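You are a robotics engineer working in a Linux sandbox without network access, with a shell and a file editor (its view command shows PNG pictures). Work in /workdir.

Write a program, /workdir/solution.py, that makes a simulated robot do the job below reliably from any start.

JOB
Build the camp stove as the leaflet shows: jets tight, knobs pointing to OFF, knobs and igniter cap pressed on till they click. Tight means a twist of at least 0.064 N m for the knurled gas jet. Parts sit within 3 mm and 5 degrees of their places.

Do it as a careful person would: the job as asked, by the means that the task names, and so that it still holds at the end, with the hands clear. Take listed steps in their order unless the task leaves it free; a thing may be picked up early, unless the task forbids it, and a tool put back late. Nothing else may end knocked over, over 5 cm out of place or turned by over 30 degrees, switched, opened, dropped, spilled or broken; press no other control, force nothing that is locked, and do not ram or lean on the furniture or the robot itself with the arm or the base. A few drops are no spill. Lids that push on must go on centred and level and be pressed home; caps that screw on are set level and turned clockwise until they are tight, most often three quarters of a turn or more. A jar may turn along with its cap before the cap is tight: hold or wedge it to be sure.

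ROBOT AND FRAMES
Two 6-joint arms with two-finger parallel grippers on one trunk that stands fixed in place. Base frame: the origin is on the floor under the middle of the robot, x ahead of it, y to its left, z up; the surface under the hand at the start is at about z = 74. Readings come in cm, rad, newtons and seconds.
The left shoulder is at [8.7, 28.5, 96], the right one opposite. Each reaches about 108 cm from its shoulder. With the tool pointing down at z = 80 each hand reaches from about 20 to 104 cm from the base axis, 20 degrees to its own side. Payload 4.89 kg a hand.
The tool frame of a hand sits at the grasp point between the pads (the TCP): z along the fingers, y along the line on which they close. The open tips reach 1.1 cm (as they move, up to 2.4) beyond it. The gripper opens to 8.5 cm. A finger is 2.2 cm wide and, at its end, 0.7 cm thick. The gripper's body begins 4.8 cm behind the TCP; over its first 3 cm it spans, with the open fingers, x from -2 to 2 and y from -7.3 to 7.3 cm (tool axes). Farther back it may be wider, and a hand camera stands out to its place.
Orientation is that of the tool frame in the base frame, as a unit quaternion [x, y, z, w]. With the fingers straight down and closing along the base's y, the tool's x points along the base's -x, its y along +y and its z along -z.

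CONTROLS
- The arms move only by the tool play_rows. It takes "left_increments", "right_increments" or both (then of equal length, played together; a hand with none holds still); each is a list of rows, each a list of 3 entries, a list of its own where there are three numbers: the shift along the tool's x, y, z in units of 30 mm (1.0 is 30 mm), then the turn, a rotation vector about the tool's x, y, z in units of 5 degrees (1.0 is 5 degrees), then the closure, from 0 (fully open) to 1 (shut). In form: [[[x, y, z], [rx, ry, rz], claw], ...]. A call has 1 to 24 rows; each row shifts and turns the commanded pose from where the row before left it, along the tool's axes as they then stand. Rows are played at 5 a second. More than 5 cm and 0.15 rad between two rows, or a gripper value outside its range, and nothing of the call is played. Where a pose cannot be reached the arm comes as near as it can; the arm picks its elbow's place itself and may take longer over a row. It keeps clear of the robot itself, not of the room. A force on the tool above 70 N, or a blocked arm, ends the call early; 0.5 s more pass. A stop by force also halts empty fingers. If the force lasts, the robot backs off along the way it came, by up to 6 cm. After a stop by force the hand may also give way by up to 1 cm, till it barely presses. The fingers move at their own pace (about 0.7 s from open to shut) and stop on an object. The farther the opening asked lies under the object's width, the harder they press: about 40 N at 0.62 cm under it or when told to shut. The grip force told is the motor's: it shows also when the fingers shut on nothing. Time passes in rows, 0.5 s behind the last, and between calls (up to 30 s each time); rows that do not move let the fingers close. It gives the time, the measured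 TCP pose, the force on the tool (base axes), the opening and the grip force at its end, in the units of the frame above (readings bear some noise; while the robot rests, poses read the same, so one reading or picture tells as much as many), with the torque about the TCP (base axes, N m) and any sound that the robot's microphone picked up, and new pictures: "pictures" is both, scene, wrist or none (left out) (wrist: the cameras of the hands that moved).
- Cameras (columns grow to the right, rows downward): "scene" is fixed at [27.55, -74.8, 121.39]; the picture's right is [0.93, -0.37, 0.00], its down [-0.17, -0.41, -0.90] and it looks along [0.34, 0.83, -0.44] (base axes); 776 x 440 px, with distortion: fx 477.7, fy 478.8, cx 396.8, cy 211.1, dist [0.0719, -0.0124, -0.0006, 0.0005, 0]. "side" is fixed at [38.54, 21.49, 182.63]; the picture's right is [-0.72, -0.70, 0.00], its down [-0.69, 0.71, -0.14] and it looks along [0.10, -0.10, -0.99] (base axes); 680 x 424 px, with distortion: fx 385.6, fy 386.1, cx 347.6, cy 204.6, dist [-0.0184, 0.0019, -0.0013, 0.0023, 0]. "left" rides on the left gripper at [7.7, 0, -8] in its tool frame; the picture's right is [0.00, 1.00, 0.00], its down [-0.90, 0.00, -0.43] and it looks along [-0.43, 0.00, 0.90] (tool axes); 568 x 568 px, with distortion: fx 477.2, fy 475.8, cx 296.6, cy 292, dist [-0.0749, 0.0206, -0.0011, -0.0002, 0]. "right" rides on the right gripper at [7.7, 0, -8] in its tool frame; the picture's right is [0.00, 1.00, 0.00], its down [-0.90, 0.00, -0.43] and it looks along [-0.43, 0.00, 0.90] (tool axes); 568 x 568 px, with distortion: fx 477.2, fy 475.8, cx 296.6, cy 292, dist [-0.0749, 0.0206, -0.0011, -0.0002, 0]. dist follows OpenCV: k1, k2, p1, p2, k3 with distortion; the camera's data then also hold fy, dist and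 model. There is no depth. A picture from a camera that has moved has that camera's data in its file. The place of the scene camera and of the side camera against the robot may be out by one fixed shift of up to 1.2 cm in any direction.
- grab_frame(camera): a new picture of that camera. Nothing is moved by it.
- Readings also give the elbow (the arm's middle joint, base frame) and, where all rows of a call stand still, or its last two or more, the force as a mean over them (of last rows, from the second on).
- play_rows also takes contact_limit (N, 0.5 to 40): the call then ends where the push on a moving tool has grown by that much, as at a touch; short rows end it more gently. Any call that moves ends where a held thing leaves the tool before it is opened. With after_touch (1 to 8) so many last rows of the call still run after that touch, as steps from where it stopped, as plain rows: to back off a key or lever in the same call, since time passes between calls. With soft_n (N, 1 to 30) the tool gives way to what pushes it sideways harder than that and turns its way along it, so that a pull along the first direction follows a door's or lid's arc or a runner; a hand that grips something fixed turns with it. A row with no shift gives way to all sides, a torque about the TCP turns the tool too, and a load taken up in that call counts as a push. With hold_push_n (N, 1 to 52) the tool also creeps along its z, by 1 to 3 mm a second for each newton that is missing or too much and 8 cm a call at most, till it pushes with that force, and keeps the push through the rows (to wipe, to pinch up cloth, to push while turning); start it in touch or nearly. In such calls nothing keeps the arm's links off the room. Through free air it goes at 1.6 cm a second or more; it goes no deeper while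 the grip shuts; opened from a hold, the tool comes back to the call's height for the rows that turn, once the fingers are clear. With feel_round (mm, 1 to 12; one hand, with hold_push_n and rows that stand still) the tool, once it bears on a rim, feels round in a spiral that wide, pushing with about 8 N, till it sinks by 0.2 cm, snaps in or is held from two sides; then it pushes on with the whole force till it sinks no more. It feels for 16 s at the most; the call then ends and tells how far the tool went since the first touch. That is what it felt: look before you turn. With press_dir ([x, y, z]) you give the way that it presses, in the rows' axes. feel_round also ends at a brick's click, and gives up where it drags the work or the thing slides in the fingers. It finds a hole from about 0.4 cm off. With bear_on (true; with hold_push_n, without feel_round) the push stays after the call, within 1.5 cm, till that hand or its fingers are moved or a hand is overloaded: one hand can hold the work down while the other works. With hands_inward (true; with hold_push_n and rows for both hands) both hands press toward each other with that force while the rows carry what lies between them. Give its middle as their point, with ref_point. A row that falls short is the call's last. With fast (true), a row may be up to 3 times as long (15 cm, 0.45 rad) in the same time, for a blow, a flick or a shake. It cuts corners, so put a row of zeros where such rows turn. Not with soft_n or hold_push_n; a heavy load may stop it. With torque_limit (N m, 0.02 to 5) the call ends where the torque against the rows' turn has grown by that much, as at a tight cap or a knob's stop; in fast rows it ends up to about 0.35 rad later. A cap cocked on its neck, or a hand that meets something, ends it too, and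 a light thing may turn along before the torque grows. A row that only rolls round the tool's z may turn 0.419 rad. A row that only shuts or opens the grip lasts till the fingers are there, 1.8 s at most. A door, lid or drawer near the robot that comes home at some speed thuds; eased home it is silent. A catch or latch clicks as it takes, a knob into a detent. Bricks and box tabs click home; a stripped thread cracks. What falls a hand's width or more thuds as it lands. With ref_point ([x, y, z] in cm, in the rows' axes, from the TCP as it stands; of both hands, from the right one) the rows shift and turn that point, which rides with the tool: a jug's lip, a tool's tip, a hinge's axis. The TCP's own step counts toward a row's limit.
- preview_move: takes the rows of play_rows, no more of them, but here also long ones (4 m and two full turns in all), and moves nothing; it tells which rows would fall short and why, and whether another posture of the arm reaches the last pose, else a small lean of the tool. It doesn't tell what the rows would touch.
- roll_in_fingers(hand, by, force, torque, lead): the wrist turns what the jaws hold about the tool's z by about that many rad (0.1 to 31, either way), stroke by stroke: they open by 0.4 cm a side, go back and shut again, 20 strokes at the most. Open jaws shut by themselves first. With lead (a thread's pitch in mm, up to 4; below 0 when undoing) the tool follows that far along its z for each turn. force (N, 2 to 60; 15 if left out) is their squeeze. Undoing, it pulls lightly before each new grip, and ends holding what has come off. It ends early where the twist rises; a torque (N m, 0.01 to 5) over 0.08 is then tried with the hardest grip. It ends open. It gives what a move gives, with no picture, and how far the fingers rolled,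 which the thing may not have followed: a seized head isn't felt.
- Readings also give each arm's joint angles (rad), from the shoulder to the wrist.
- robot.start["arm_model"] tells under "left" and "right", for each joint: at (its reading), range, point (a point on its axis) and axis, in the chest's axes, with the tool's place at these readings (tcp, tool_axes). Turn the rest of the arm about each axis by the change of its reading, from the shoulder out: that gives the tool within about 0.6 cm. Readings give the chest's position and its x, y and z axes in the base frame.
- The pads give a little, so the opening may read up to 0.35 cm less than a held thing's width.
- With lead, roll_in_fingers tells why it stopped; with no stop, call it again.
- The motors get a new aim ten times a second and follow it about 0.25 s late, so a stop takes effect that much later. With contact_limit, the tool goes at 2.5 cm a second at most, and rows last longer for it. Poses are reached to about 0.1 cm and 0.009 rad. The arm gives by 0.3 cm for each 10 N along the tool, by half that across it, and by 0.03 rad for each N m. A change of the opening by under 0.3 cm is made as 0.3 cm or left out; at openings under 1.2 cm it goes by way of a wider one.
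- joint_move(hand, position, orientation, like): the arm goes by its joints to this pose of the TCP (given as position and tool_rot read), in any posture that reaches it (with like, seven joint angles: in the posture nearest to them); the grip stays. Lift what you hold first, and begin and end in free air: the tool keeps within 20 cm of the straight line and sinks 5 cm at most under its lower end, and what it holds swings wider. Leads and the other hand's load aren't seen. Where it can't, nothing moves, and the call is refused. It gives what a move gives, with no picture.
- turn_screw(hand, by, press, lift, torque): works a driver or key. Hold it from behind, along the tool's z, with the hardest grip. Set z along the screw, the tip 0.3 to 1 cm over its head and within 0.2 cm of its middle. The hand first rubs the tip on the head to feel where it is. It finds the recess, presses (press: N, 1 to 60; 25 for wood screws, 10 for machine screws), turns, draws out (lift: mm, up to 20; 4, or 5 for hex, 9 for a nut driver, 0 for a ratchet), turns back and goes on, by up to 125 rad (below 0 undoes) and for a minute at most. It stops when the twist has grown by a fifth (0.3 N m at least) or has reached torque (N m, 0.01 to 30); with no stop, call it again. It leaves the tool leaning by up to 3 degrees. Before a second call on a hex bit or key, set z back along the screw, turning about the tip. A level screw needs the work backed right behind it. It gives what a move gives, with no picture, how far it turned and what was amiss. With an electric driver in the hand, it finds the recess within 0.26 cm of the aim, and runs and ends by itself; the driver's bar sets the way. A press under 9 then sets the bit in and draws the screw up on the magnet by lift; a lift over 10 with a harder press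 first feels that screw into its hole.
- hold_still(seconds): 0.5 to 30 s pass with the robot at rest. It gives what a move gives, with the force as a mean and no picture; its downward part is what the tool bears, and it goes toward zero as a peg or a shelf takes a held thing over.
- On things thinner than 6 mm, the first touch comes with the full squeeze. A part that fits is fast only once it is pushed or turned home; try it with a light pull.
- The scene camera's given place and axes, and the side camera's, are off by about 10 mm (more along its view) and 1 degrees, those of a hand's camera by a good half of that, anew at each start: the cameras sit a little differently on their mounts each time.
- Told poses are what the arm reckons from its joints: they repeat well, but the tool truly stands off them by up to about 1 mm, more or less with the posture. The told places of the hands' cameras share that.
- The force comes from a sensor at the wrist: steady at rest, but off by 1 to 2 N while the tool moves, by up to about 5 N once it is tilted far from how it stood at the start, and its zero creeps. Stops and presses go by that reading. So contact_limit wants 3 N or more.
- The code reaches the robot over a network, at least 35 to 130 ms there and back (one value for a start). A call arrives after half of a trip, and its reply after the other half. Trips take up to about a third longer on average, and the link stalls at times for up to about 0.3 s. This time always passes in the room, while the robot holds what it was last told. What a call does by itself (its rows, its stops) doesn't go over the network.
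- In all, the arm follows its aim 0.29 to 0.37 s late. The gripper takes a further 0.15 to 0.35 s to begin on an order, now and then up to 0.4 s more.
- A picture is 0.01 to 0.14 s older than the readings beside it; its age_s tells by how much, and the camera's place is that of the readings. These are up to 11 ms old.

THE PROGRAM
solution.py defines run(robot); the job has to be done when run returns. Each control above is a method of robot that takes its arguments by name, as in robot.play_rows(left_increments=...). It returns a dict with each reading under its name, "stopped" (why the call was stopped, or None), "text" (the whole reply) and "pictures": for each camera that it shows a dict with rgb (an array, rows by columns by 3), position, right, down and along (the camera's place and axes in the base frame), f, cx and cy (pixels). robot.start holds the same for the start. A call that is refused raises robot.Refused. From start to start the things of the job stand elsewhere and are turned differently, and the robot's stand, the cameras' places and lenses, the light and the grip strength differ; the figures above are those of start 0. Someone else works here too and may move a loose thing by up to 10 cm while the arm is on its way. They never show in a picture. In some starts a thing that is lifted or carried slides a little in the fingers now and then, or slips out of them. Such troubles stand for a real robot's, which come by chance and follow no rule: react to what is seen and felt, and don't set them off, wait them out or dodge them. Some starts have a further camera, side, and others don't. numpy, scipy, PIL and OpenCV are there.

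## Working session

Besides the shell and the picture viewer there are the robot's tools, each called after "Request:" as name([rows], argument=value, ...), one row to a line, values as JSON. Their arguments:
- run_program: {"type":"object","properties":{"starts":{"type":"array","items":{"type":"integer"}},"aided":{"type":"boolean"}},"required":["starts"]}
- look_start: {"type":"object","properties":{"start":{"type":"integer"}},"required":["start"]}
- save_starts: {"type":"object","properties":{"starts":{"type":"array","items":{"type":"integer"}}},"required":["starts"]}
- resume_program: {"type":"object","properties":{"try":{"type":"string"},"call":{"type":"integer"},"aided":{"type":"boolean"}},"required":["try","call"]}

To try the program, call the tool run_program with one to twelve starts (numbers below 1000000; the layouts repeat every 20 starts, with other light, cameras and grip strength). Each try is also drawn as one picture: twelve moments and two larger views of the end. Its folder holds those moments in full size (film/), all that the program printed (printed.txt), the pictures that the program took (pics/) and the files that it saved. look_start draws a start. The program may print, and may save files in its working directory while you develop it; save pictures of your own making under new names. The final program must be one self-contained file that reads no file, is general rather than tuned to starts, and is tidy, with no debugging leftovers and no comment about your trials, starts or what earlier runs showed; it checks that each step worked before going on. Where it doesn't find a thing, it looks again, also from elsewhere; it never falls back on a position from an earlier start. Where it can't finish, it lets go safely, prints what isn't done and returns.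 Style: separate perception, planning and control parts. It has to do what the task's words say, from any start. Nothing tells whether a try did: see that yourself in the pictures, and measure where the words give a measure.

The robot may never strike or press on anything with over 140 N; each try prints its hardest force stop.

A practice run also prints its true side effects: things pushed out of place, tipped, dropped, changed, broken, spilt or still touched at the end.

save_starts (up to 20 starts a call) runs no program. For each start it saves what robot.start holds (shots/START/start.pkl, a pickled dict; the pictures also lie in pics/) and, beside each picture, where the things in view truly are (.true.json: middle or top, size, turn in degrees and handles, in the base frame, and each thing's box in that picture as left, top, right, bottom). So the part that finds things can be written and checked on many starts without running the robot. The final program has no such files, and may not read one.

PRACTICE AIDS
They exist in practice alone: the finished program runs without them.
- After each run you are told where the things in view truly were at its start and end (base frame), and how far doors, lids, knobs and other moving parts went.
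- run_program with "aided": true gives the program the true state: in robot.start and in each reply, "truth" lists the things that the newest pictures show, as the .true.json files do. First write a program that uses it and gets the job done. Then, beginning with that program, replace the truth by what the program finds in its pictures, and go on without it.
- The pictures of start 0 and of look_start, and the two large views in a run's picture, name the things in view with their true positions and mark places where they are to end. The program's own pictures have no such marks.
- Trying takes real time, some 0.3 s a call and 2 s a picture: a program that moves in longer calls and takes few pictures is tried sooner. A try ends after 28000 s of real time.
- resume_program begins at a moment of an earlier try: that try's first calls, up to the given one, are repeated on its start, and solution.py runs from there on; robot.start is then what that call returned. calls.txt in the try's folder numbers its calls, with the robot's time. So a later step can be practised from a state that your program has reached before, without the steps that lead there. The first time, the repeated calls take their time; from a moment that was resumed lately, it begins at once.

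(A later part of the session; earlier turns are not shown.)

```bash
cd /workdir; ls dev; wc -l dev/p*.py
```

```text
__pycache__
base.py
build.sh
cal0.npy
cal0.py
cam.py
cases.py
hook.py
lg.sh
main.py
meas.py
mock.py
off.py
p1_geometry.py
p2_perception.py
p3_planning.py
p4_control.py
show.py
v.py
x1.py
x2.py
   300 dev/p1_geometry.py
   581 dev/p2_perception.py
   464 dev/p3_planning.py
   717 dev/p4_control.py
  2062 total
```

```bash
cd /workdir; cat dev/p1_geometry.py
```

```text
"""Build the camp stove as its leaflet shows.

The file has four parts: models of the things, perception (hand cameras only),
planning (reach, clearance, grasps, paths) and control (skills and the job).
Lengths are in cm, angles in degrees, forces in N, and poses are 4 x 4 matrices.
"""
import itertools
from contextlib import suppress
from dataclasses import dataclass, field

import cv2
import numpy as np
from numpy.linalg import inv, norm
from scipy.ndimage import gaussian_filter, gaussian_filter1d
from scipy.optimize import least_squares
from scipy.spatial import ConvexHull
from scipy.spatial.transform import Rotation


# ======================================================================== models

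X, Y, Z = np.eye(3)


def shift(x=0.0, y=0.0, z=0.0):
    pose = np.eye(4)
    pose[:3, 3] = x, y, z
    return pose


def turn(axis, degrees):
    pose = np.eye(4)
    pose[:3, :3] = Rotation.from_rotvec(np.radians(degrees) * np.asarray(axis, float)).as_matrix()
    return pose


def twist(steps):
    """The pose for three shifts and a rotation vector in degrees, or an array of such poses."""
    steps = np.asarray(steps, float)
    poses = np.tile(np.eye(4), steps.shape[:-1] + (1, 1))
    rotations = Rotation.from_rotvec(np.radians(steps[..., 3:]).reshape(-1, 3)).as_matrix()
    poses[..., :3, :3], poses[..., :3, 3] = rotations.reshape(steps.shape[:-1] + (3, 3)), steps[..., :3]
    return poses


def untwist(pose):
    return np.r_[pose[:3, 3], np.degrees(Rotation.from_matrix(pose[:3, :3]).as_rotvec())]


def moved(pose, points):
    return points @ np.swapaxes(pose[..., :3, :3], -1, -2) + pose[..., None, :3, 3]


def raised(pose, height):
    return shift(z=height) @ pose


def heading(pose):
    return np.degrees(np.arctan2(pose[1, 0], pose[0, 0]))


def lean(pose):
    return np.degrees(np.arccos(np.clip(pose[2, 2], -1, 1)))


def upright(pose):
    return shift(*pose[:3, 3]) @ turn(Z, heading(pose))


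def unit(vectors):
    return vectors / (norm(vectors, axis=-1, keepdims=True) + 1e-12)


def ramp(values, low, high):
    return np.clip((values - low) / (high - low), 0, 1)


def circle(radius, x=0.0, y=0.0, z=0.0, count=40):
    angles = np.linspace(0, 2 * np.pi, count, endpoint=False)
    radius = radius * (1 + np.pi ** 2 / (3 * count ** 2))
    return np.column_stack([x + radius * np.cos(angles), y + radius * np.sin(angles), np.full(count, z)])


class Convex:
    """A convex solid, kept both as corners and as bounding planes."""

    def __init__(self, corners):
        self.corners = np.array(corners, float)
        planes = np.unique(ConvexHull(self.corners).equations.round(5), axis=0)
        self.normals, self.offsets = planes[:, :3], planes[:, 3]

    def distance(self, points):
        return (points @ self.normals.T + self.offsets).max(-1)

    def entry(self, eye, points, pad):
        """Where the rays from eye enter the padded solid: 1 at the points, inf if they miss it."""
        slope = (points - eye) @ self.normals.T + 1e-12
        crossing = (pad - self.normals @ eye - self.offsets) / slope
        enter = np.where(slope < 0, crossing, -np.inf).max(1)
        leave = np.where(slope > 0, crossing, np.inf).min(1)
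        return np.where((enter < leave) & (leave > 0), enter, np.inf)


def box(xs, ys, zs, pose=np.eye(4)):
    return Convex(moved(pose, np.array(list(itertools.product(xs, ys, zs)), float)))


def block(x, y, length, width, height):
    return box((x - length / 2, x + length / 2), (y - width / 2, y + width / 2), (0, height))


def lathe(*profile):
    return Convex(np.vstack([circle(radius, z=z) for radius, z in profile]))


def disc(radius, bottom, top, bevel=0.09):
    return lathe((radius - bevel, bottom), (radius, bottom + bevel), (radius, top - bevel), (radius - bevel, top))


def sheet(thickness, *half_outline):
    return Convex([(side * x, face * thickness / 2, z)
                   for x, z in half_outline for side in (-1, 1) for face in (-1, 1)])


@dataclass
class Mark:
    """A closed line on a level face. sign is +1 if it is brighter outside, -1 if darker, else 0."""
    line: np.ndarray
    facing: int = 1
    sign: int = 0
    sunk: bool = False      # it lies in a hollow and shows only from steeply above


@dataclass(eq=False)
class Kind:
    """What a thing looks like, with its origin in the middle of its foot and z up."""
    name: str
    solids: list
    colour: str = ''
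    marks: list = field(default_factory=list)
    width: float = 0.0      # between the pads when it is held
    tip_height: float = 0.0  # of the fingertips over its foot when it is held
    entry: float = 0.0      # height over its place at which it can first catch
    rest: float = 0.0       # height over its place when it is merely set on
    topple: float = 0.0     # the lean from which it still falls back onto its foot
    flat: bool = False

    def __post_init__(self):
        self.corners = np.vstack([solid.corners for solid in self.solids])
        self.low, self.high = self.corners.min(0), self.corners.max(0)
        self.middle = (self.low + self.high) / 2
        self.radius = norm(self.corners - self.middle, axis=1).max()


@dataclass(eq=False)
class Thing:
    kind: Kind
    pose: np.ndarray

    @property
    def middle(self):
        return moved(self.pose, self.kind.middle[None])[0]

    @property
    def centred(self):
        return self.pose @ shift(*self.kind.middle)

    def turned(self, axis, degrees):
        """Its pose after a turn about one of its own axes through its middle."""
        return self.centred @ turn(axis, degrees) @ shift(*-self.kind.middle)

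    def skin(self):
        """Points spread over a part."""
        kind = self.kind
        if kind.flat:
            points = np.array([(x, 0, z) for x in np.linspace(kind.low[0], kind.high[0], 15)
                               for z in np.linspace(0, kind.high[2], 9)])
            return moved(self.pose, points[Thing(kind, np.eye(4)).distance(points) < 0.01])
        return moved(self.pose, np.vstack([solid.corners[::3] for solid in kind.solids]))

    def distance(self, points):
        local = moved(inv(self.pose), points)
        return np.min([solid.distance(local) for solid in self.kind.solids], axis=0)

    def hides(self, eye, points, pad):
        """Which of the points it hides from the eye."""
        rays, to_middle = unit(points - eye), self.middle - eye
        near = norm(np.cross(rays, to_middle), axis=1) < self.kind.radius + pad
        hidden = np.zeros(len(points), bool)
        if near.any():
            back = inv(self.pose)
            eye, points = moved(back, eye[None])[0], moved(back, points[near])
            limit = 1 - (0.1 + 3 * pad) / norm(points - eye, axis=1)
            hidden[near] = np.any([solid.entry(eye, points, pad) < limit for solid in self.kind.solids], axis=0)
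        return hidden


def gaps(points, radii, things):
    """For each set of spheres, the least distance to the things, up to 3 cm."""
    least = np.full(points.shape[:2], 3.0)
    radii = np.broadcast_to(radii, least.shape)
    for thing in things:
        near = ((points - thing.middle) ** 2).sum(2) < (thing.kind.radius + radii + 3) ** 2
        if near.any():
            least[near] = np.minimum(least[near], thing.distance(points[near]) - radii[near])
    return least.min(1)


def rectangle(length, width, y=0.0, z=0.0):
    return np.array([(a * length / 2, y + b * width / 2, z) for a, b in ((-1, -1), (1, -1), (1, 1), (-1, 1))])


def rack(name, slot_width):
    return Kind(name, [block(0, 0, 16, 14.6, 2.0)], 'any',
                [Mark(rectangle(14.6, slot_width, slot[1, 3], 2.0), sign=1) for slot in SLOTS])


def pot_bar(name, length, colour, entry):
    end = length / 2
    legs = [box(xs, (-0.2, 0.2), (0, 4.9)) for xs in ((-end, 1 - end), (end - 1, end))]
    beam = sheet(0.4, (end, 4.9), (end, 6.1), (end - 0.3, 6.4))
    return Kind(name, [beam] + legs, colour, [Mark(rectangle(length - 0.6, 0.4, z=6.4))],
                width=0.4, tip_height=4.8, entry=entry, flat=True)


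JET = Kind('gas jet', [lathe((0.63, 0), (0.69, 0.08), (0.69, 1.04), (0.37, 1.38))], 'brass',
           [Mark(circle(0.39, z=1.38), sign=-1), Mark(circle(0.33), facing=-1, sign=1)],
           width=1.4, tip_height=0.3, entry=0.65, rest=0.4, topple=24)
CUP = Kind('burner cup', [disc(2.2, 0, 2.4)], 'steel',
           [Mark(circle(2.17, z=2.35)), Mark(circle(1.65, z=2.4)), Mark(circle(0.8, z=0.95), sunk=True),
            Mark(circle(2.17, z=0.05), facing=-1), Mark(circle(0.85), facing=-1)],
           width=4.4, tip_height=1.2, entry=1.4, topple=42)
RING = Kind('flame ring', [disc(2.6, 0.6, 1.5), disc(1.5, 0, 0.7)], 'brass',
            [Mark(circle(2.58, z=1.43)), Mark(circle(1.13, z=1.5)),
             Mark(circle(2.58, z=0.67), facing=-1), Mark(circle(1.5), facing=-1), Mark(circle(1.1), facing=-1)],
            width=5.2, tip_height=0.5, entry=0.6, topple=60)
COVER = Kind('burner cover', [disc(2.3, 0.6, 1.5), disc(1.0, 0, 0.7)], 'dark', [Mark(circle(0.97), facing=-1)],
             width=4.6, tip_height=0.75, entry=0.6, topple=60)
LONG_BAR = pot_bar('long pot bar', 12.6, 'dark', entry=1.0)
SHORT_BAR = pot_bar('short pot bar', 10.0, 'steel', entry=1.5)
CAP = Kind('igniter cap', [lathe((0.83, 0), (0.89, 0.08), (0.89, 1.3), (0.7, 1.5))], 'red',
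           [Mark(circle(0.35), facing=-1, sign=1)], width=1.8, tip_height=0.4, entry=1.05, rest=0.1, topple=24)
KNOB = Kind('knob', [lathe((1.48, 0), (1.58, 0.1), (1.58, 1.62), (1.42, 1.78))], 'dark',
            [Mark(circle(0.35), facing=-1, sign=1)], width=3.2, tip_height=0.5, entry=1.05, rest=0.1, topple=42)
SHIELD = Kind('wind shield', [sheet(0.3, (7, 0), (7, 8.6), (6.1, 9.5))], 'green', [Mark(rectangle(12.2, 0.3, z=9.5))],
              width=0.3, tip_height=7.1, entry=1.4, flat=True)
ARROW = Kind('arrow', [Convex([(x, y, z) for x, y in ((1.45, 0), (-0.2, 0.47), (-0.2, -0.47)) for z in (1.79, 1.8)])], 'white')

# The stove's origin is in the middle of its deck, x to its right, y to its back.
TABLE_HEIGHT, DECK_HEIGHT = 74.0, 4.8
BURNERS = [shift(x, 1.2) for x in (-8, 8)]
CONTROLS = [(-8, -7.4), (0, -7.4), (8, -7.4)]
CASE = Kind('stove case', [box((-18, 18), (-10, 10), (-DECK_HEIGHT, 0))], 'pale', [Mark(rectangle(36, 20))])
FITTINGS = Kind(
    'stove fittings',
    [block(x + side * 5.8, 1.2, 1.65, 1.05, 1.0) for x in (-8, 8) for side in (-1, 1)]
    + [block(x, 1.2 + side * 4.5, 1.05, 1.65, 1.0) for x in (-8, 8) for side in (-1, 1)]
    + [block(side * 7.8, 9.1, 14.7, 1.0, 1.4) for side in (-1, 1)]
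    + [block(side * 17.1, 0.8, 1.0, 14.7, 1.4) for side in (-1, 1)], 'black',
    [Mark(circle(radius, x, 1.2, count=72), sign=sign) for x in (-8, 8) for radius, sign in ((2.4, -1), (3.99, 1))])
PINS = Kind('stove pins', [block(x, y, 0.6, 0.6, 1.05) for x, y in CONTROLS]
            + [block(x, 1.2, 0.6, 0.6, 0.65) for x in (-8, 8)] + [box((18, 19.8), (3, 7), (-3.6, -1.4))])
SLOTS = [shift(0, y, 0.5) for y in (-5.4, -1.8, 1.8, 5.4)]
BAR_RACK, SHIELD_RACK = rack('bar rack', 0.52), rack('shield rack', 0.42)
SLOT_DEPTH = 1.5
RACKS = {SHIELD_RACK: [SHIELD] * 4, BAR_RACK: [SHORT_BAR, LONG_BAR] * 2}
LEAFLET = Kind('leaflet', [box((0, 0.4), (-21, 21), (0, 30), turn(Y, 30)), box((1.5, 19), (-21, 21), (0, 0.2))], 'pale')
TABLE = Kind('table', [box((20, 150), (-100, 100), (-4, 0))])

# The leaflet's steps in order: each kind of part and its places on the stove.
STEPS = [
    (JET, BURNERS),
    (CUP, BURNERS),
    (RING, [raised(burner, 1.8) for burner in BURNERS]),
    (COVER, [raised(burner, 2.7) for burner in BURNERS]),
    (LONG_BAR, BURNERS),
    (SHORT_BAR, [burner @ turn(Z, 90) for burner in BURNERS]),
    (CAP, [shift(*CONTROLS[1])]),
    (KNOB, [shift(*CONTROLS[i]) @ turn(Z, 180) for i in (0, 2)]),
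    (SHIELD, [shift(7.8, 9.1), shift(-7.8, 9.1), shift(-17.1, 0.8) @ turn(Z, 90), shift(17.1, 0.8) @ turn(Z, 90)]),
]

FULL_OPENING = 8.5
TOOL_DOWN = turn(Y, 180)
CAMERA_ON_TOOL = shift(7.7, 0, -8) @ turn(Y, -25.5) @ turn(Z, 90)


def tip_reach(opening):
    """How far the fingertips stand out beyond the grasp point; they swing on parallel links."""
    return 1.1 + 0.95 * (np.sqrt(5.715 ** 2 - (opening / 2 - 0.51) ** 2) - 4.32)


def fingers(opening):
    """The two fingers as a camera sees them, in the tool's frame."""
    tip, inner = tip_reach(opening), opening / 2
    solids = []
    for side in (-1, 1):
        solids.append(box((-1.1, 1.1), (side * inner, side * (inner + 1.4)), (tip - 3.8, tip)))
        solids.append(box((-2, 2), (side * (inner - 0.3), side * (inner + 3.2)), (-8, tip - 3.8)))
    return Kind('fingers', solids)
```

```bash
cd /workdir; cat dev/p3_planning.py
```

```text
# ====================================================================== planning

class Kinematics:
    """Closed-form reach of one arm, elbow up, with the link lengths taken from the robot's model."""

    def __init__(self, model, chest):
        points, axes = np.array(model['point']) + chest, np.array(model['axis'])
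        self.base = points[0]
        self.upper_arm = norm(np.cross(points[3] - points[1], axes[1]))
        self.forearm = norm(np.cross(points[4] - points[3], axes[1]))
        self.offset = (points[5] - points[0]) @ axes[1]
        self.wrist = norm(np.cross(points[6] - points[5], axes[6]))
        self.hand = norm(np.cross(np.array(model['tcp']) + chest - points[5], axes[5]))

    def solve(self, tools):
        """For tool poses: the reach in reserve (below 0 if out of reach), the wrist's roll and the links."""
        along = tools[:, :3, 2]
        wrist = tools[:, :3, 3] - self.hand * along
        out = wrist - self.base
        radius = norm(out[:, :2], axis=1)
        bearing = np.arctan2(out[:, 1], out[:, 0]) - np.arcsin(np.clip(self.offset / radius, -1, 1))
        ahead = np.column_stack([np.cos(bearing), np.sin(bearing), 0 * bearing])
        across = np.cross(Z, ahead)
        link = unit(np.cross(along, across))
        knuckle = wrist - self.wrist * link
        forward, up = ((knuckle - self.base) * ahead).sum(1), knuckle[:, 2] - self.base[2]
        span = np.hypot(forward, up)
        bend = (self.upper_arm ** 2 + span ** 2 - self.forearm ** 2) / (2 * self.upper_arm * span)
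        rise = np.arctan2(up, forward) + np.arccos(np.clip(bend, -1, 1))
        elbow = self.base + self.upper_arm * (np.cos(rise)[:, None] * ahead + np.sin(rise)[:, None] * Z)
        roll = np.degrees(np.arctan2(-(tools[:, :3, 1] * link).sum(1), -(tools[:, :3, 0] * link).sum(1)))
        pitch = np.degrees(np.arctan2(link[:, 2], (link * ahead).sum(1)))
        awkward = ((np.abs((along * across).sum(1)) > 0.95) | (np.abs(roll) > 171) | (pitch < -70) | (pitch > 105)
                   | (radius < 26) | (span < 24) | (rise > np.radians(135)))
        reserve = np.where(awkward, -9.0, self.upper_arm + self.forearm - 0.35 - span)
        inner = knuckle - self.offset * across
        links = [wrist, knuckle, inner] + [inner + share * (elbow - inner) for share in (0.2, 0.4, 0.6, 0.8, 1.0)]
        return reserve, roll, np.stack(links, 1)


LINK_RADIUS = 6.0
HAND_BODY = np.array([(0, -1.7, -7, 2.2), (0, 1.7, -7, 2.2), (0, 0, -10.5, 4), (0, 0, -14, 4), (0, 0, -18, 4.4),
                      (8.3, 0, -9.3, 2.4), (5, 0, -11.5, 1.8)])


def hand_shape(opening, closed=None):
    """Spheres (x, y, z, radius) that make up the hand; the tips stand out as far as they will when closed."""
    tip, inner = tip_reach(opening if closed is None else closed), opening / 2
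    finger = [(x, inner + y, tip - back, 0) for x in (-1.1, -0.55, 0, 0.55, 1.1)
              for y, back in ((0, 0), (0.35, 0), (0.7, 0), (1.4, 0.65))]
    finger += [(x, inner + y, tip - back, 0) for x in (-1.1, 1.1) for y in (0, 0.7, 1.4) for back in (0.65, 1.3, 2, 2.8, 3.6)]
    finger += [(x, y, z, radius) for x in (-0.5, 0.5) for y, z, radius in (
        (inner + 1.2, tip - 4.5, 1.0), (inner + 2.2, tip - 5.2, 1.1), (inner / 2 + 3.8, tip / 2 - 6.4, 1.2), (5.3, -7.6, 1.4))]
    finger = np.array(finger)
    return np.vstack([finger, finger * (1, -1, 1, 1), HAND_BODY])


def load_shape(part):
    points = part.skin()
    return np.column_stack([points, np.zeros(len(points))])


class Planner:
    """Plans for one arm among the things that the scene knows of."""
    ROOM_SIDE = 74.0

    def __init__(self, side, kinematics, scene):
        self.side, self.kinematics, self.scene = side, kinematics, scene
        self.other_arm = np.zeros((0, 4))
        self.random, self.variety = np.random.default_rng(0), 0.0   # varies the plans when a step is tried again

    def spheres(self, tools, shape):
        reserve, roll, links = self.kinematics.solve(tools)
        points = np.concatenate([moved(tools, shape[:, :3]), links], 1)
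        return reserve, roll, points, np.r_[shape[:, 3], np.full(links.shape[1], LINK_RADIUS)]

    def check(self, tools, shape, things):
        """The reserve of reach, the roll and the clearance at each tool pose."""
        reserve, roll, points, radii = self.spheres(tools, shape)
        gap, able = np.full(len(tools), -9.0), reserve > 0
        if able.any():
            points = points[able]
            least = np.minimum(gaps(points, radii, things), (self.ROOM_SIDE - np.abs(points[..., 1]) - radii).min(1))
            for *centre, radius in self.other_arm:
                least = np.minimum(least, (norm(points - centre, axis=2) - radii).min(1) - radius)
            gap[able] = least
        return reserve, roll, gap

    def costs(self, tools, shape, close=(), approach=0.0, gone=None):
        """How awkward each tool pose is, inf if it can't be had. The hand may come right up to things in `close`."""
        flat = tools.reshape(-1, 4, 4)
        apart = [thing for thing in self.scene.things() if thing not in close and thing is not gone]
        reserve, roll, _ = self.kinematics.solve(flat)
        able, gap = (reserve > 0) & (flat[:, 2, 2] < 0.3), np.zeros(len(flat))
        tests = [(close, 0, 0.04)] + [(apart, share * approach, 0.15) for share in (1, 0.4) if approach] + [(apart, 0, 0.2)]
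        for things, distance, needed in tests:
            if able.any() and things:
                gap[able] = self.check(backed_off(flat[able], distance), shape, things)[2]
                able &= gap > needed
        if able.any() and approach:
            gap[able] = np.minimum(gap[able], self.check(raised(flat[able], 1.0), shape, close)[2] + 0.3)
        across = -np.sign(self.kinematics.base[1]) * flat[:, 1, 3]
        cost = (2.5 * ramp(gap, 1.0, 0.2) + ramp(reserve, 5, 0) + (roll / 180) ** 2 + 4 * ramp(across, 5, 45)
                + 2 * (1 + flat[:, 2, 2]) + self.variety * self.random.random(len(flat)))
        return np.where(able, cost, np.inf).reshape(tools.shape[:-2])

    def viewpoint(self, target, direction, distance, size, near, shape, loyalty=1.0):
        """A tool pose, turned much like `near`, from which the camera sees a thing of that size along direction."""
        tools = np.concatenate([VIEW_TURNS, YAWS @ near])
        wish = direction @ tools[:, :3, :3]
        lowest = np.degrees(np.arctan(size / distance)) - 4
        forward = np.clip(np.degrees(np.arctan2(-wish[:, 0], wish[:, 2])), lowest, max(lowest, 28))
        sideways = np.clip(np.degrees(np.arctan2(wish[:, 1], wish[:, 2])), -17, 17)
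        rays = unit(np.column_stack([-np.tan(np.radians(forward)), np.tan(np.radians(sideways)), np.ones(len(tools))]))
        tools[:, :3, 3] = target - np.einsum('kij,kj->ki', tools[:, :3, :3], distance * rays + CAMERA_ON_TOOL[:3, 3])
        miss = np.degrees(np.arccos(np.clip((rays * unit(wish)).sum(1), -1, 1)))
        swing = np.degrees(Rotation.from_matrix(near[:3, :3].T @ tools[:, :3, :3]).magnitude())
        cost = miss / 10 + loyalty * swing / 90 + self.costs(tools, shape + (0, 0, 0, 1.0))
        return tools[cost.argmin()] if np.isfinite(cost.min()) else None

    def within_reach(self, tool):
        inward = unit((self.kinematics.base - tool[:3, 3]) * (1, 1, 0))
        steps = np.arange(0, 25, 0.5)
        tools = np.array([shift(*inward * step) @ tool for step in steps])
        return tools[(self.kinematics.solve(tools)[0] > np.where(steps, 0.1, -0.1)).argmax()]

    def route(self, start, goal, shape):
        """Tool poses, one a row, that lead clear of everything from start to goal; None if there is no way."""
        path = self.arch(start, goal, shape)
        for yaw in (0, 90, -90) if path is None else ():
            via = shift(56, np.sign(self.kinematics.base[1]) * 30, 110) @ turn(Z, yaw) @ TOOL_DOWN
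            legs = [self.arch(start, via, shape), self.arch(via, goal, shape)]
            if all(leg is not None for leg in legs):
                return np.concatenate(legs)
        return path

    def arch(self, start, goal, shape):
        """The lowest clear path that goes straight, or up, across and down."""
        ends, things = np.array([start, goal]), self.scene.things()
        _, rolls, end_gaps = self.check(ends, shape, things)
        lowest = max(start[2, 3], goal[2, 3])
        for height, inward in [(None, 0)] + [(lowest + up, inward) for inward in (0, 12) for up in range(0, 34, 3)]:
            keys = [start, goal]
            if height is not None:
                tops = [shift(*unit((self.kinematics.base - end[:3, 3]) * (1, 1, 0)) * inward) @ raised(end, height - end[2, 3])
                        for end in ends]
                keys = [start] + [self.within_reach(top) for top in tops] + [goal]
            for extra in (0, 360, -360):
                path = np.concatenate([glide(a, b, extra if index == len(keys) // 2 - 1 else 0)
                                       for index, (a, b) in enumerate(zip(keys, keys[1:]))])
                reserve, roll, _ = self.kinematics.solve(path)
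                if np.abs(np.diff(np.r_[rolls[0], roll])).max() < 60:
                    break
            else:
                continue
            fine = np.concatenate([path, halfway(path)])
            away = norm(fine[:, None, :2, 3] - ends[:, :2, 3], axis=2)
            needed = np.minimum((np.minimum(0.6 * end_gaps, end_gaps - 0.1) + 0.1 * away).min(1), 1.8)
            if reserve.min() > -0.1 and (self.check(fine, shape, things)[2] >= needed).all():
                return path
        return None

    def swing(self, axis, tool, shape, close, sign):
        """How many degrees the tool can turn about a pose's z before it meets something or its reach ends."""
        angles = np.arange(8, 300, 8)
        tools = np.array([axis @ shift(z=0.3) @ turn(Z, sign * angle) @ inv(axis) @ tool for angle in angles])
        roll = self.kinematics.solve(np.concatenate([tool[None], tools]))[1]
        able = np.isfinite(self.costs(tools, shape, close)) & (np.abs(np.diff(roll)) < 30) & (np.abs(roll[1:]) < np.maximum(150, np.abs(roll[:-1])))
        return 8 * int(np.cumprod(able).sum())


YAWS = np.array([turn(Z, angle) for angle in range(0, 360, 15)])
VIEW_TURNS = np.concatenate([YAWS @ turn(Y, pitch) @ turn(X, bank) @ TOOL_DOWN
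                             for pitch in (-30, -15, 0, 15, 30) for bank in (-15, 0, 15)])


def glide(start, goal, extra=0.0, stride=4.5, swing=7.5):
    """Poses from start (left out) to goal that ease in and out; extra adds whole turns about the vertical."""
    x, y, z, w = Rotation.from_matrix(goal[:3, :3] @ start[:3, :3].T).as_quat()
    yaw = (np.degrees(2 * np.arctan2(z, w)) + 180) % 360 - 180 + extra
    rest = Rotation.from_matrix((turn(Z, -yaw) @ goal)[:3, :3] @ start[:3, :3].T).as_rotvec()
    way = goal[:3, 3] - start[:3, 3]
    size = max(norm(way) / stride, np.hypot(yaw, np.degrees(norm(rest))) / swing)
    count = int(np.ceil(size)) + 2 if size > 0.3 else 1
    pace = np.minimum(np.minimum(np.arange(1, count + 1), np.arange(count, 0, -1)), 3)
    shares = (np.cumsum(pace) / pace.sum())[:, None]
    poses = np.tile(np.eye(4), (count, 1, 1))
    turning = Rotation.from_rotvec(shares * np.radians(yaw) * Z) * Rotation.from_rotvec(shares * rest)
    poses[:, :3, :3] = turning.as_matrix() @ start[:3, :3]
    poses[:, :3, 3] = start[:3, 3] + shares * way
    return poses


def halfway(path):
    middles = path[1:].copy()
    middles[:, :3, 3] = (path[1:, :3, 3] + path[:-1, :3, 3]) / 2
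    return middles


def backed_off(tools, distance):
    """Tool poses drawn back within the plane of the pads: upward where that frees the fingers, else along them."""
    closing, along = tools[..., :3, 1], tools[..., :3, 2]
    up = Z - closing * closing[..., 2:]
    tools = tools.copy()
    tools[..., :3, 3] += distance * np.where((norm(up, axis=-1) > 0.9)[..., None], unit(up), -along)
    return tools


# ---- grips and carries

@dataclass
class Grips:
    """Tool poses on a part, in the part's frame, that all close to one width, and what each costs."""
    width: float
    opening: float
    poses: np.ndarray
    costs: np.ndarray
    symmetries: np.ndarray
    usual: bool = False

    @property
    def release(self):
        return self.opening if self.width < 1.2 else self.width + 0.7


@dataclass
class Carry:
    """One arm takes a part at pose `source` with a grasp and leaves it at pose `goal`."""
    cost: float
    side: str = ''
    grips: Grips = None
    source: np.ndarray = None
    grasp: np.ndarray = None
    goal: np.ndarray = None


def symmetries(kind):
    return YAWS[:1] if kind is KNOB else YAWS[::12] if kind.flat else YAWS


def approach_height(kind):
    return 3.5 if kind.flat else 5.0


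def usual_grips(kind):
    """The grips from above on a part that stands upright."""
    poses, costs, reach = [], [], tip_reach(kind.width)
    if kind.flat:
        end = kind.high[0] - 1.4
        for along, tilt in itertools.product((0, -2, 2, -end, end), range(-60, 61, 15)):
            poses.append(shift(along, 0, kind.tip_height + 1) @ turn(Y, tilt) @ TOOL_DOWN @ shift(z=1 - reach))
            costs.append(abs(tilt) / 12 + 0.3 * abs(along))
    else:
        for yaw, tilt in itertools.product(YAWS if kind is KNOB else YAWS[:1], range(-36, 37, 12)):
            inset = max(0.45, 1.1 - abs(tilt) / 30)
            poses.append(yaw @ shift(z=kind.tip_height + inset * abs(np.sin(np.radians(tilt)))) @ turn(Y, tilt)
                         @ TOOL_DOWN @ shift(np.sign(tilt) * (1.1 - inset), 0, -reach))
            costs.append(abs(tilt) / 6)
    return Grips(kind.width, 2.3 if kind.flat else kind.width + 1.4, np.array(poses), np.array(costs), symmetries(kind), True)


def odd_grips(kind):
    """Grips for a part that lies in any way, the better sorts first."""
    def pinch(width, frames, pitches, spots):
        """Close along each frame's y, with its origin at each spot (across, from the tips, cost) on the pads."""
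        choices = list(itertools.product(frames, pitches, spots))
        poses = [frame @ turn(Y, pitch) @ TOOL_DOWN @ shift(across, 0, depth - tip_reach(width))
                 for frame, pitch, (across, depth, _) in choices]
        costs = [cost + 0.2 * norm(frame[:3, 3] - kind.middle) for frame, _, (_, _, cost) in choices]
        return Grips(width, width + 1.1, np.array(poses), np.array(costs), YAWS[::12] if kind.flat else YAWS)

    all_round, end, top = range(0, 360, 15), kind.high[0], kind.high[2]
    if not kind.flat:
        spots = [(across, depth, abs(across) + 2 * (1 - depth)) for across in (-0.85, 0, 0.85) for depth in (0.25, 0.55, 0.9)]
        waist = shift(z=kind.solids[0].corners[:, 2].mean())
        return [pinch(kind.width, [waist], range(0, 360, 10), spots),
                pinch(top, [shift(z=top / 2) @ turn(Y, 90) @ turn(Z, 90)], (-30, 0, 30), spots)]
    if kind is SHIELD:
        rim = [(x, z) for x in (-5.6, -2.8, 0, 2.8, 5.6) for z in (1.4, 3.6, 5.9, 8.1) if abs(x) > 5 or abs(z - top / 2) > 3]
        return [pinch(kind.width, [shift(x, 0, z) for x, z in rim], all_round, [(0, 1, 0), (0, 0.1, 2)])]
    legs = [shift(side * (end - 0.5), 0, z) for side in (-1, 1) for z in (1.6, 3.2)]
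    beam = [shift(x, 0, 5.65) for x in (1.4 - end, -1.8, 0, 1.8, end - 1.4)]
    slants, corners = [face + slant for face in (90, 270) for slant in range(-45, 46, 15)], [(-1, 0.1, 1), (0, 0.13, 0), (1, 0.1, 1)]
    return [pinch(kind.width, beam + legs, all_round, [(0, 0.8, 0)]),
            pinch(1.0, [leg @ turn(Z, 90) for leg in legs], slants, corners),
            pinch(1.5, [spot @ turn(Y, 90) @ turn(Z, 90) for spot in beam[1::2]], slants, corners)]


def leave_costs(planner, part, grips, grasps, goals):
    return planner.costs(goals[:, None] @ grasps, hand_shape(grips.release, grips.width), planner.scene.bases(),
                         approach_height(part.kind), part)


def plan_carry(planners, part, grips, choices):
    """The best way for a single arm to take a part and leave it; its cost is inf if there is none.

    choices are sets of goals with their costs, and the first set that can be reached is used.
    """
    sources, takes = (upright(part.pose) if grips.usual else part.pose) @ grips.symmetries, []
    for planner in planners:
        take = planner.costs(sources[:, None] @ grips.poses, hand_shape(grips.opening, grips.width),
                             planner.scene.bases() + [part], approach_height(part.kind))
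        able = np.isfinite(take.min(0))
        if able.any():
            takes.append((planner, grips.poses[able], sources[take.argmin(0)[able]], (grips.costs + take.min(0))[able]))
    best = Carry(np.inf)
    for goals, extra in choices if takes else ():
        for planner, grasps, poses, costs in takes:
            total = costs + leave_costs(planner, part, grips, grasps, goals) + np.reshape(extra, (-1, 1))
            goal, grasp = np.unravel_index(total.argmin(), total.shape)
            if total.min() < best.cost:
                best = Carry(total.min(), planner.side, grips, poses[grasp], grasps[grasp], goals[goal])
        if best.side:
            break
    return best


def plan_usual(planners, part, goal):
    return plan_carry(planners, part, usual_grips(part.kind), [(goal @ symmetries(part.kind), 0.0)])


def stopovers(planners, part, goal):
    """Sets of poses in which a part can be left for a new grip, with their costs, the most useful set first."""
    kind, scene = part.kind, planners[0].scene

    def resting(attitude):
        corners = moved(attitude, kind.corners)
        return shift(*-(corners.min(0) + corners.max(0))[:2] / 2, -corners[:, 2].min()) @ attitude

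    spots = scene.free_spots(part)
    places, yaws = (scene.free_slots(part), YAWS[::12]) if kind.flat else (spots, YAWS[::2])
    onward = [min(plan_usual(planners, Thing(kind, place), goal).cost, 40) for place in places]
    leans = [0, 90, 180] if kind.flat else [0, kind.topple / 2, kind.topple, 90, 180]
    sets = [(places, onward, yaws, [turn(Y, angle) for angle in {lean, -lean % 360}]) for lean in leans]
    sets += [(spots, [0] * len(spots), YAWS[::2], [turn(X, 90)])] if kind.flat else []
    return [(np.array([place @ yaw @ resting(attitude) for place in places for yaw in yaws for attitude in attitudes]),
             np.repeat(costs, len(yaws) * len(attitudes))) for places, costs, yaws, attitudes in sets if places]


def plan_rescue(planners, part, goal):
    """A carry for a part that the usual grips can't bring to its goal: straight there or to a stopover."""
    choices = stopovers(planners, part, goal)
    for grips in odd_grips(part.kind):
        direct = [(goal @ symmetries(part.kind), 0.0)] if part.kind.flat and grips.width == part.kind.width else []
        carry = plan_carry(planners, part, grips, direct + choices)
        if carry.side:
            break
    return carry


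# ---- the scene

class Scene:
    """What is known of the things on the table."""

    def __init__(self):
        self.table = Thing(TABLE, shift(z=TABLE_HEIGHT))
        self.stove = []     # case, fittings and pins
        self.fixtures = []  # leaflet and racks
        self.loose = []
        self.fitted = []
        self.lost = []      # parts that have to be searched for, where they were last
        self.area = None    # the piece of the table that is known to bear things

    @property
    def level(self):
        return self.table.pose[2, 3]

    @property
    def stove_pose(self):
        return self.stove[0].pose

    @property
    def racks(self):
        return [thing for thing in self.fixtures if thing.kind in RACKS]

    def things(self):
        return [self.table] + self.stove + self.fixtures + self.loose + self.fitted

    def screens(self):
        """The things that can hide others from a camera above the table."""
        return self.things()[1:]

    def bases(self):
        """The things that parts stand on, which the fingertips have to come close to."""
        burners = [part for part in self.fitted if part.kind in (JET, CUP, RING)]
        return [self.table, self.stove[0], self.stove[2]] + self.racks + burners

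    def place(self, holder, pose):
        """Move the stove or a rack with all that is set in it."""
        riders = self.stove + self.fitted if holder in self.stove else [holder] + self.plates_in(holder)
        change = pose @ inv(holder.pose)
        for thing in riders:
            thing.pose = change @ thing.pose

    def lose(self, part):
        for parts in (self.loose, self.fitted):
            if part in parts:
                parts.remove(part)
        self.lost.append(part)

    def empty(self, kind, seats):
        return [seat for seat in seats
                if not any(part.kind is kind and seated(part, self.stove_pose @ seat) for part in self.fitted)]

    def mark_area(self):
        corners = np.vstack([moved(thing.pose, thing.kind.corners) for thing in self.stove + self.racks + self.loose])
        self.area = Convex([(x, y, self.level + z) for x, y in corners[:, :2] for z in (-9, 9)])

    def rack_under(self, part):
        """The rack that a plate reaches down into, if any."""
        points = part.skin()
        return next((rack for rack in self.racks if part.kind.flat and rack.distance(points).min() < -0.6), None)

    def plates_in(self, rack):
        return [part for part in self.loose if self.rack_under(part) is rack]

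    def slots(self, kind):
        return [rack.pose @ slot for rack in self.racks if kind is SHIELD or kind in RACKS[rack.kind] for slot in SLOTS]

    def free_slots(self, part):
        others = [other for other in self.loose if other is not part]
        return [slot for slot in self.slots(part.kind) if gaps(Thing(SHIELD, slot).skin()[None], 0.0, others)[0] > 0.7]

    def free_spots(self, part):
        """A few places on the table with room for a part and for the fingers round it."""
        points = Floor(2.0).points(self.level).reshape(-1, 3)
        points = points[self.area.distance(points) < -part.kind.radius - 1.5]
        others = [thing for thing in self.screens() if thing is not part]
        room = gaps(points[:, None] + np.outer((0.5, 5), Z), part.kind.radius + 3, others)
        order = np.argsort(0.05 * norm(points - (part.middle + self.stove_pose[:3, 3]) / 2, axis=1) - room)
        points = points[order[room[order] > -1]]
        return [shift(*point) for point in distinct(points, points, 9, 6)]

    def stands(self, part):
        """Whether the usual grips can be used on it."""
        if part.kind.flat:
            return lean(part.pose) < 9 and abs(part.pose[2, 0]) < 0.01 and self.rack_under(part) is not None
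        return lean(part.pose) < 4

    def settle(self, part):
        """Correct a measured pose by what the part must be resting in or on."""
        for slot in self.slots(part.kind) if part.kind.flat else ():
            for pose in part.pose @ symmetries(part.kind):
                error = untwist(inv(slot) @ pose)
                if (np.abs(error) < (3, 0.4, 0.4, 9, 3, 4)).all():
                    part.pose = slot @ twist(error * (1, 0, 0, 1, 0, 0))
                    return
        axis = part.pose[:3, 1 if part.kind.flat else 2]
        slope = np.degrees(np.arccos(np.clip(axis[2], -1, 1)))
        excess = slope - min((0, 180) if part.kind.flat else (0, 90, 180), key=lambda angle: abs(slope - angle))
        pose = shift(*part.middle) @ turn(unit(np.cross(axis, Z)), excess) @ shift(*-part.middle) @ part.pose
        lowest = moved(pose, part.kind.corners)[:, 2].min()
        for level in self.level + np.array([0, BAR_RACK.high[2], DECK_HEIGHT]):
            if abs(excess) < (3 if part.kind.flat else 10) and abs(level - lowest) < 0.3:
                part.pose = raised(pose, level - lowest)


def seated(part, goal):
    """Whether a part is on its place, though it may still have to be straightened, tightened or pressed."""
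    limits = (0.25, 0.25, 0.25 + part.kind.rest, 9, 3 if part.kind.flat else 9, 3 if part.kind.flat or part.kind is KNOB else 15)
    return any((np.abs(untwist(inv(pose) @ part.pose)) < limits).all() for pose in goal @ symmetries(part.kind))
```

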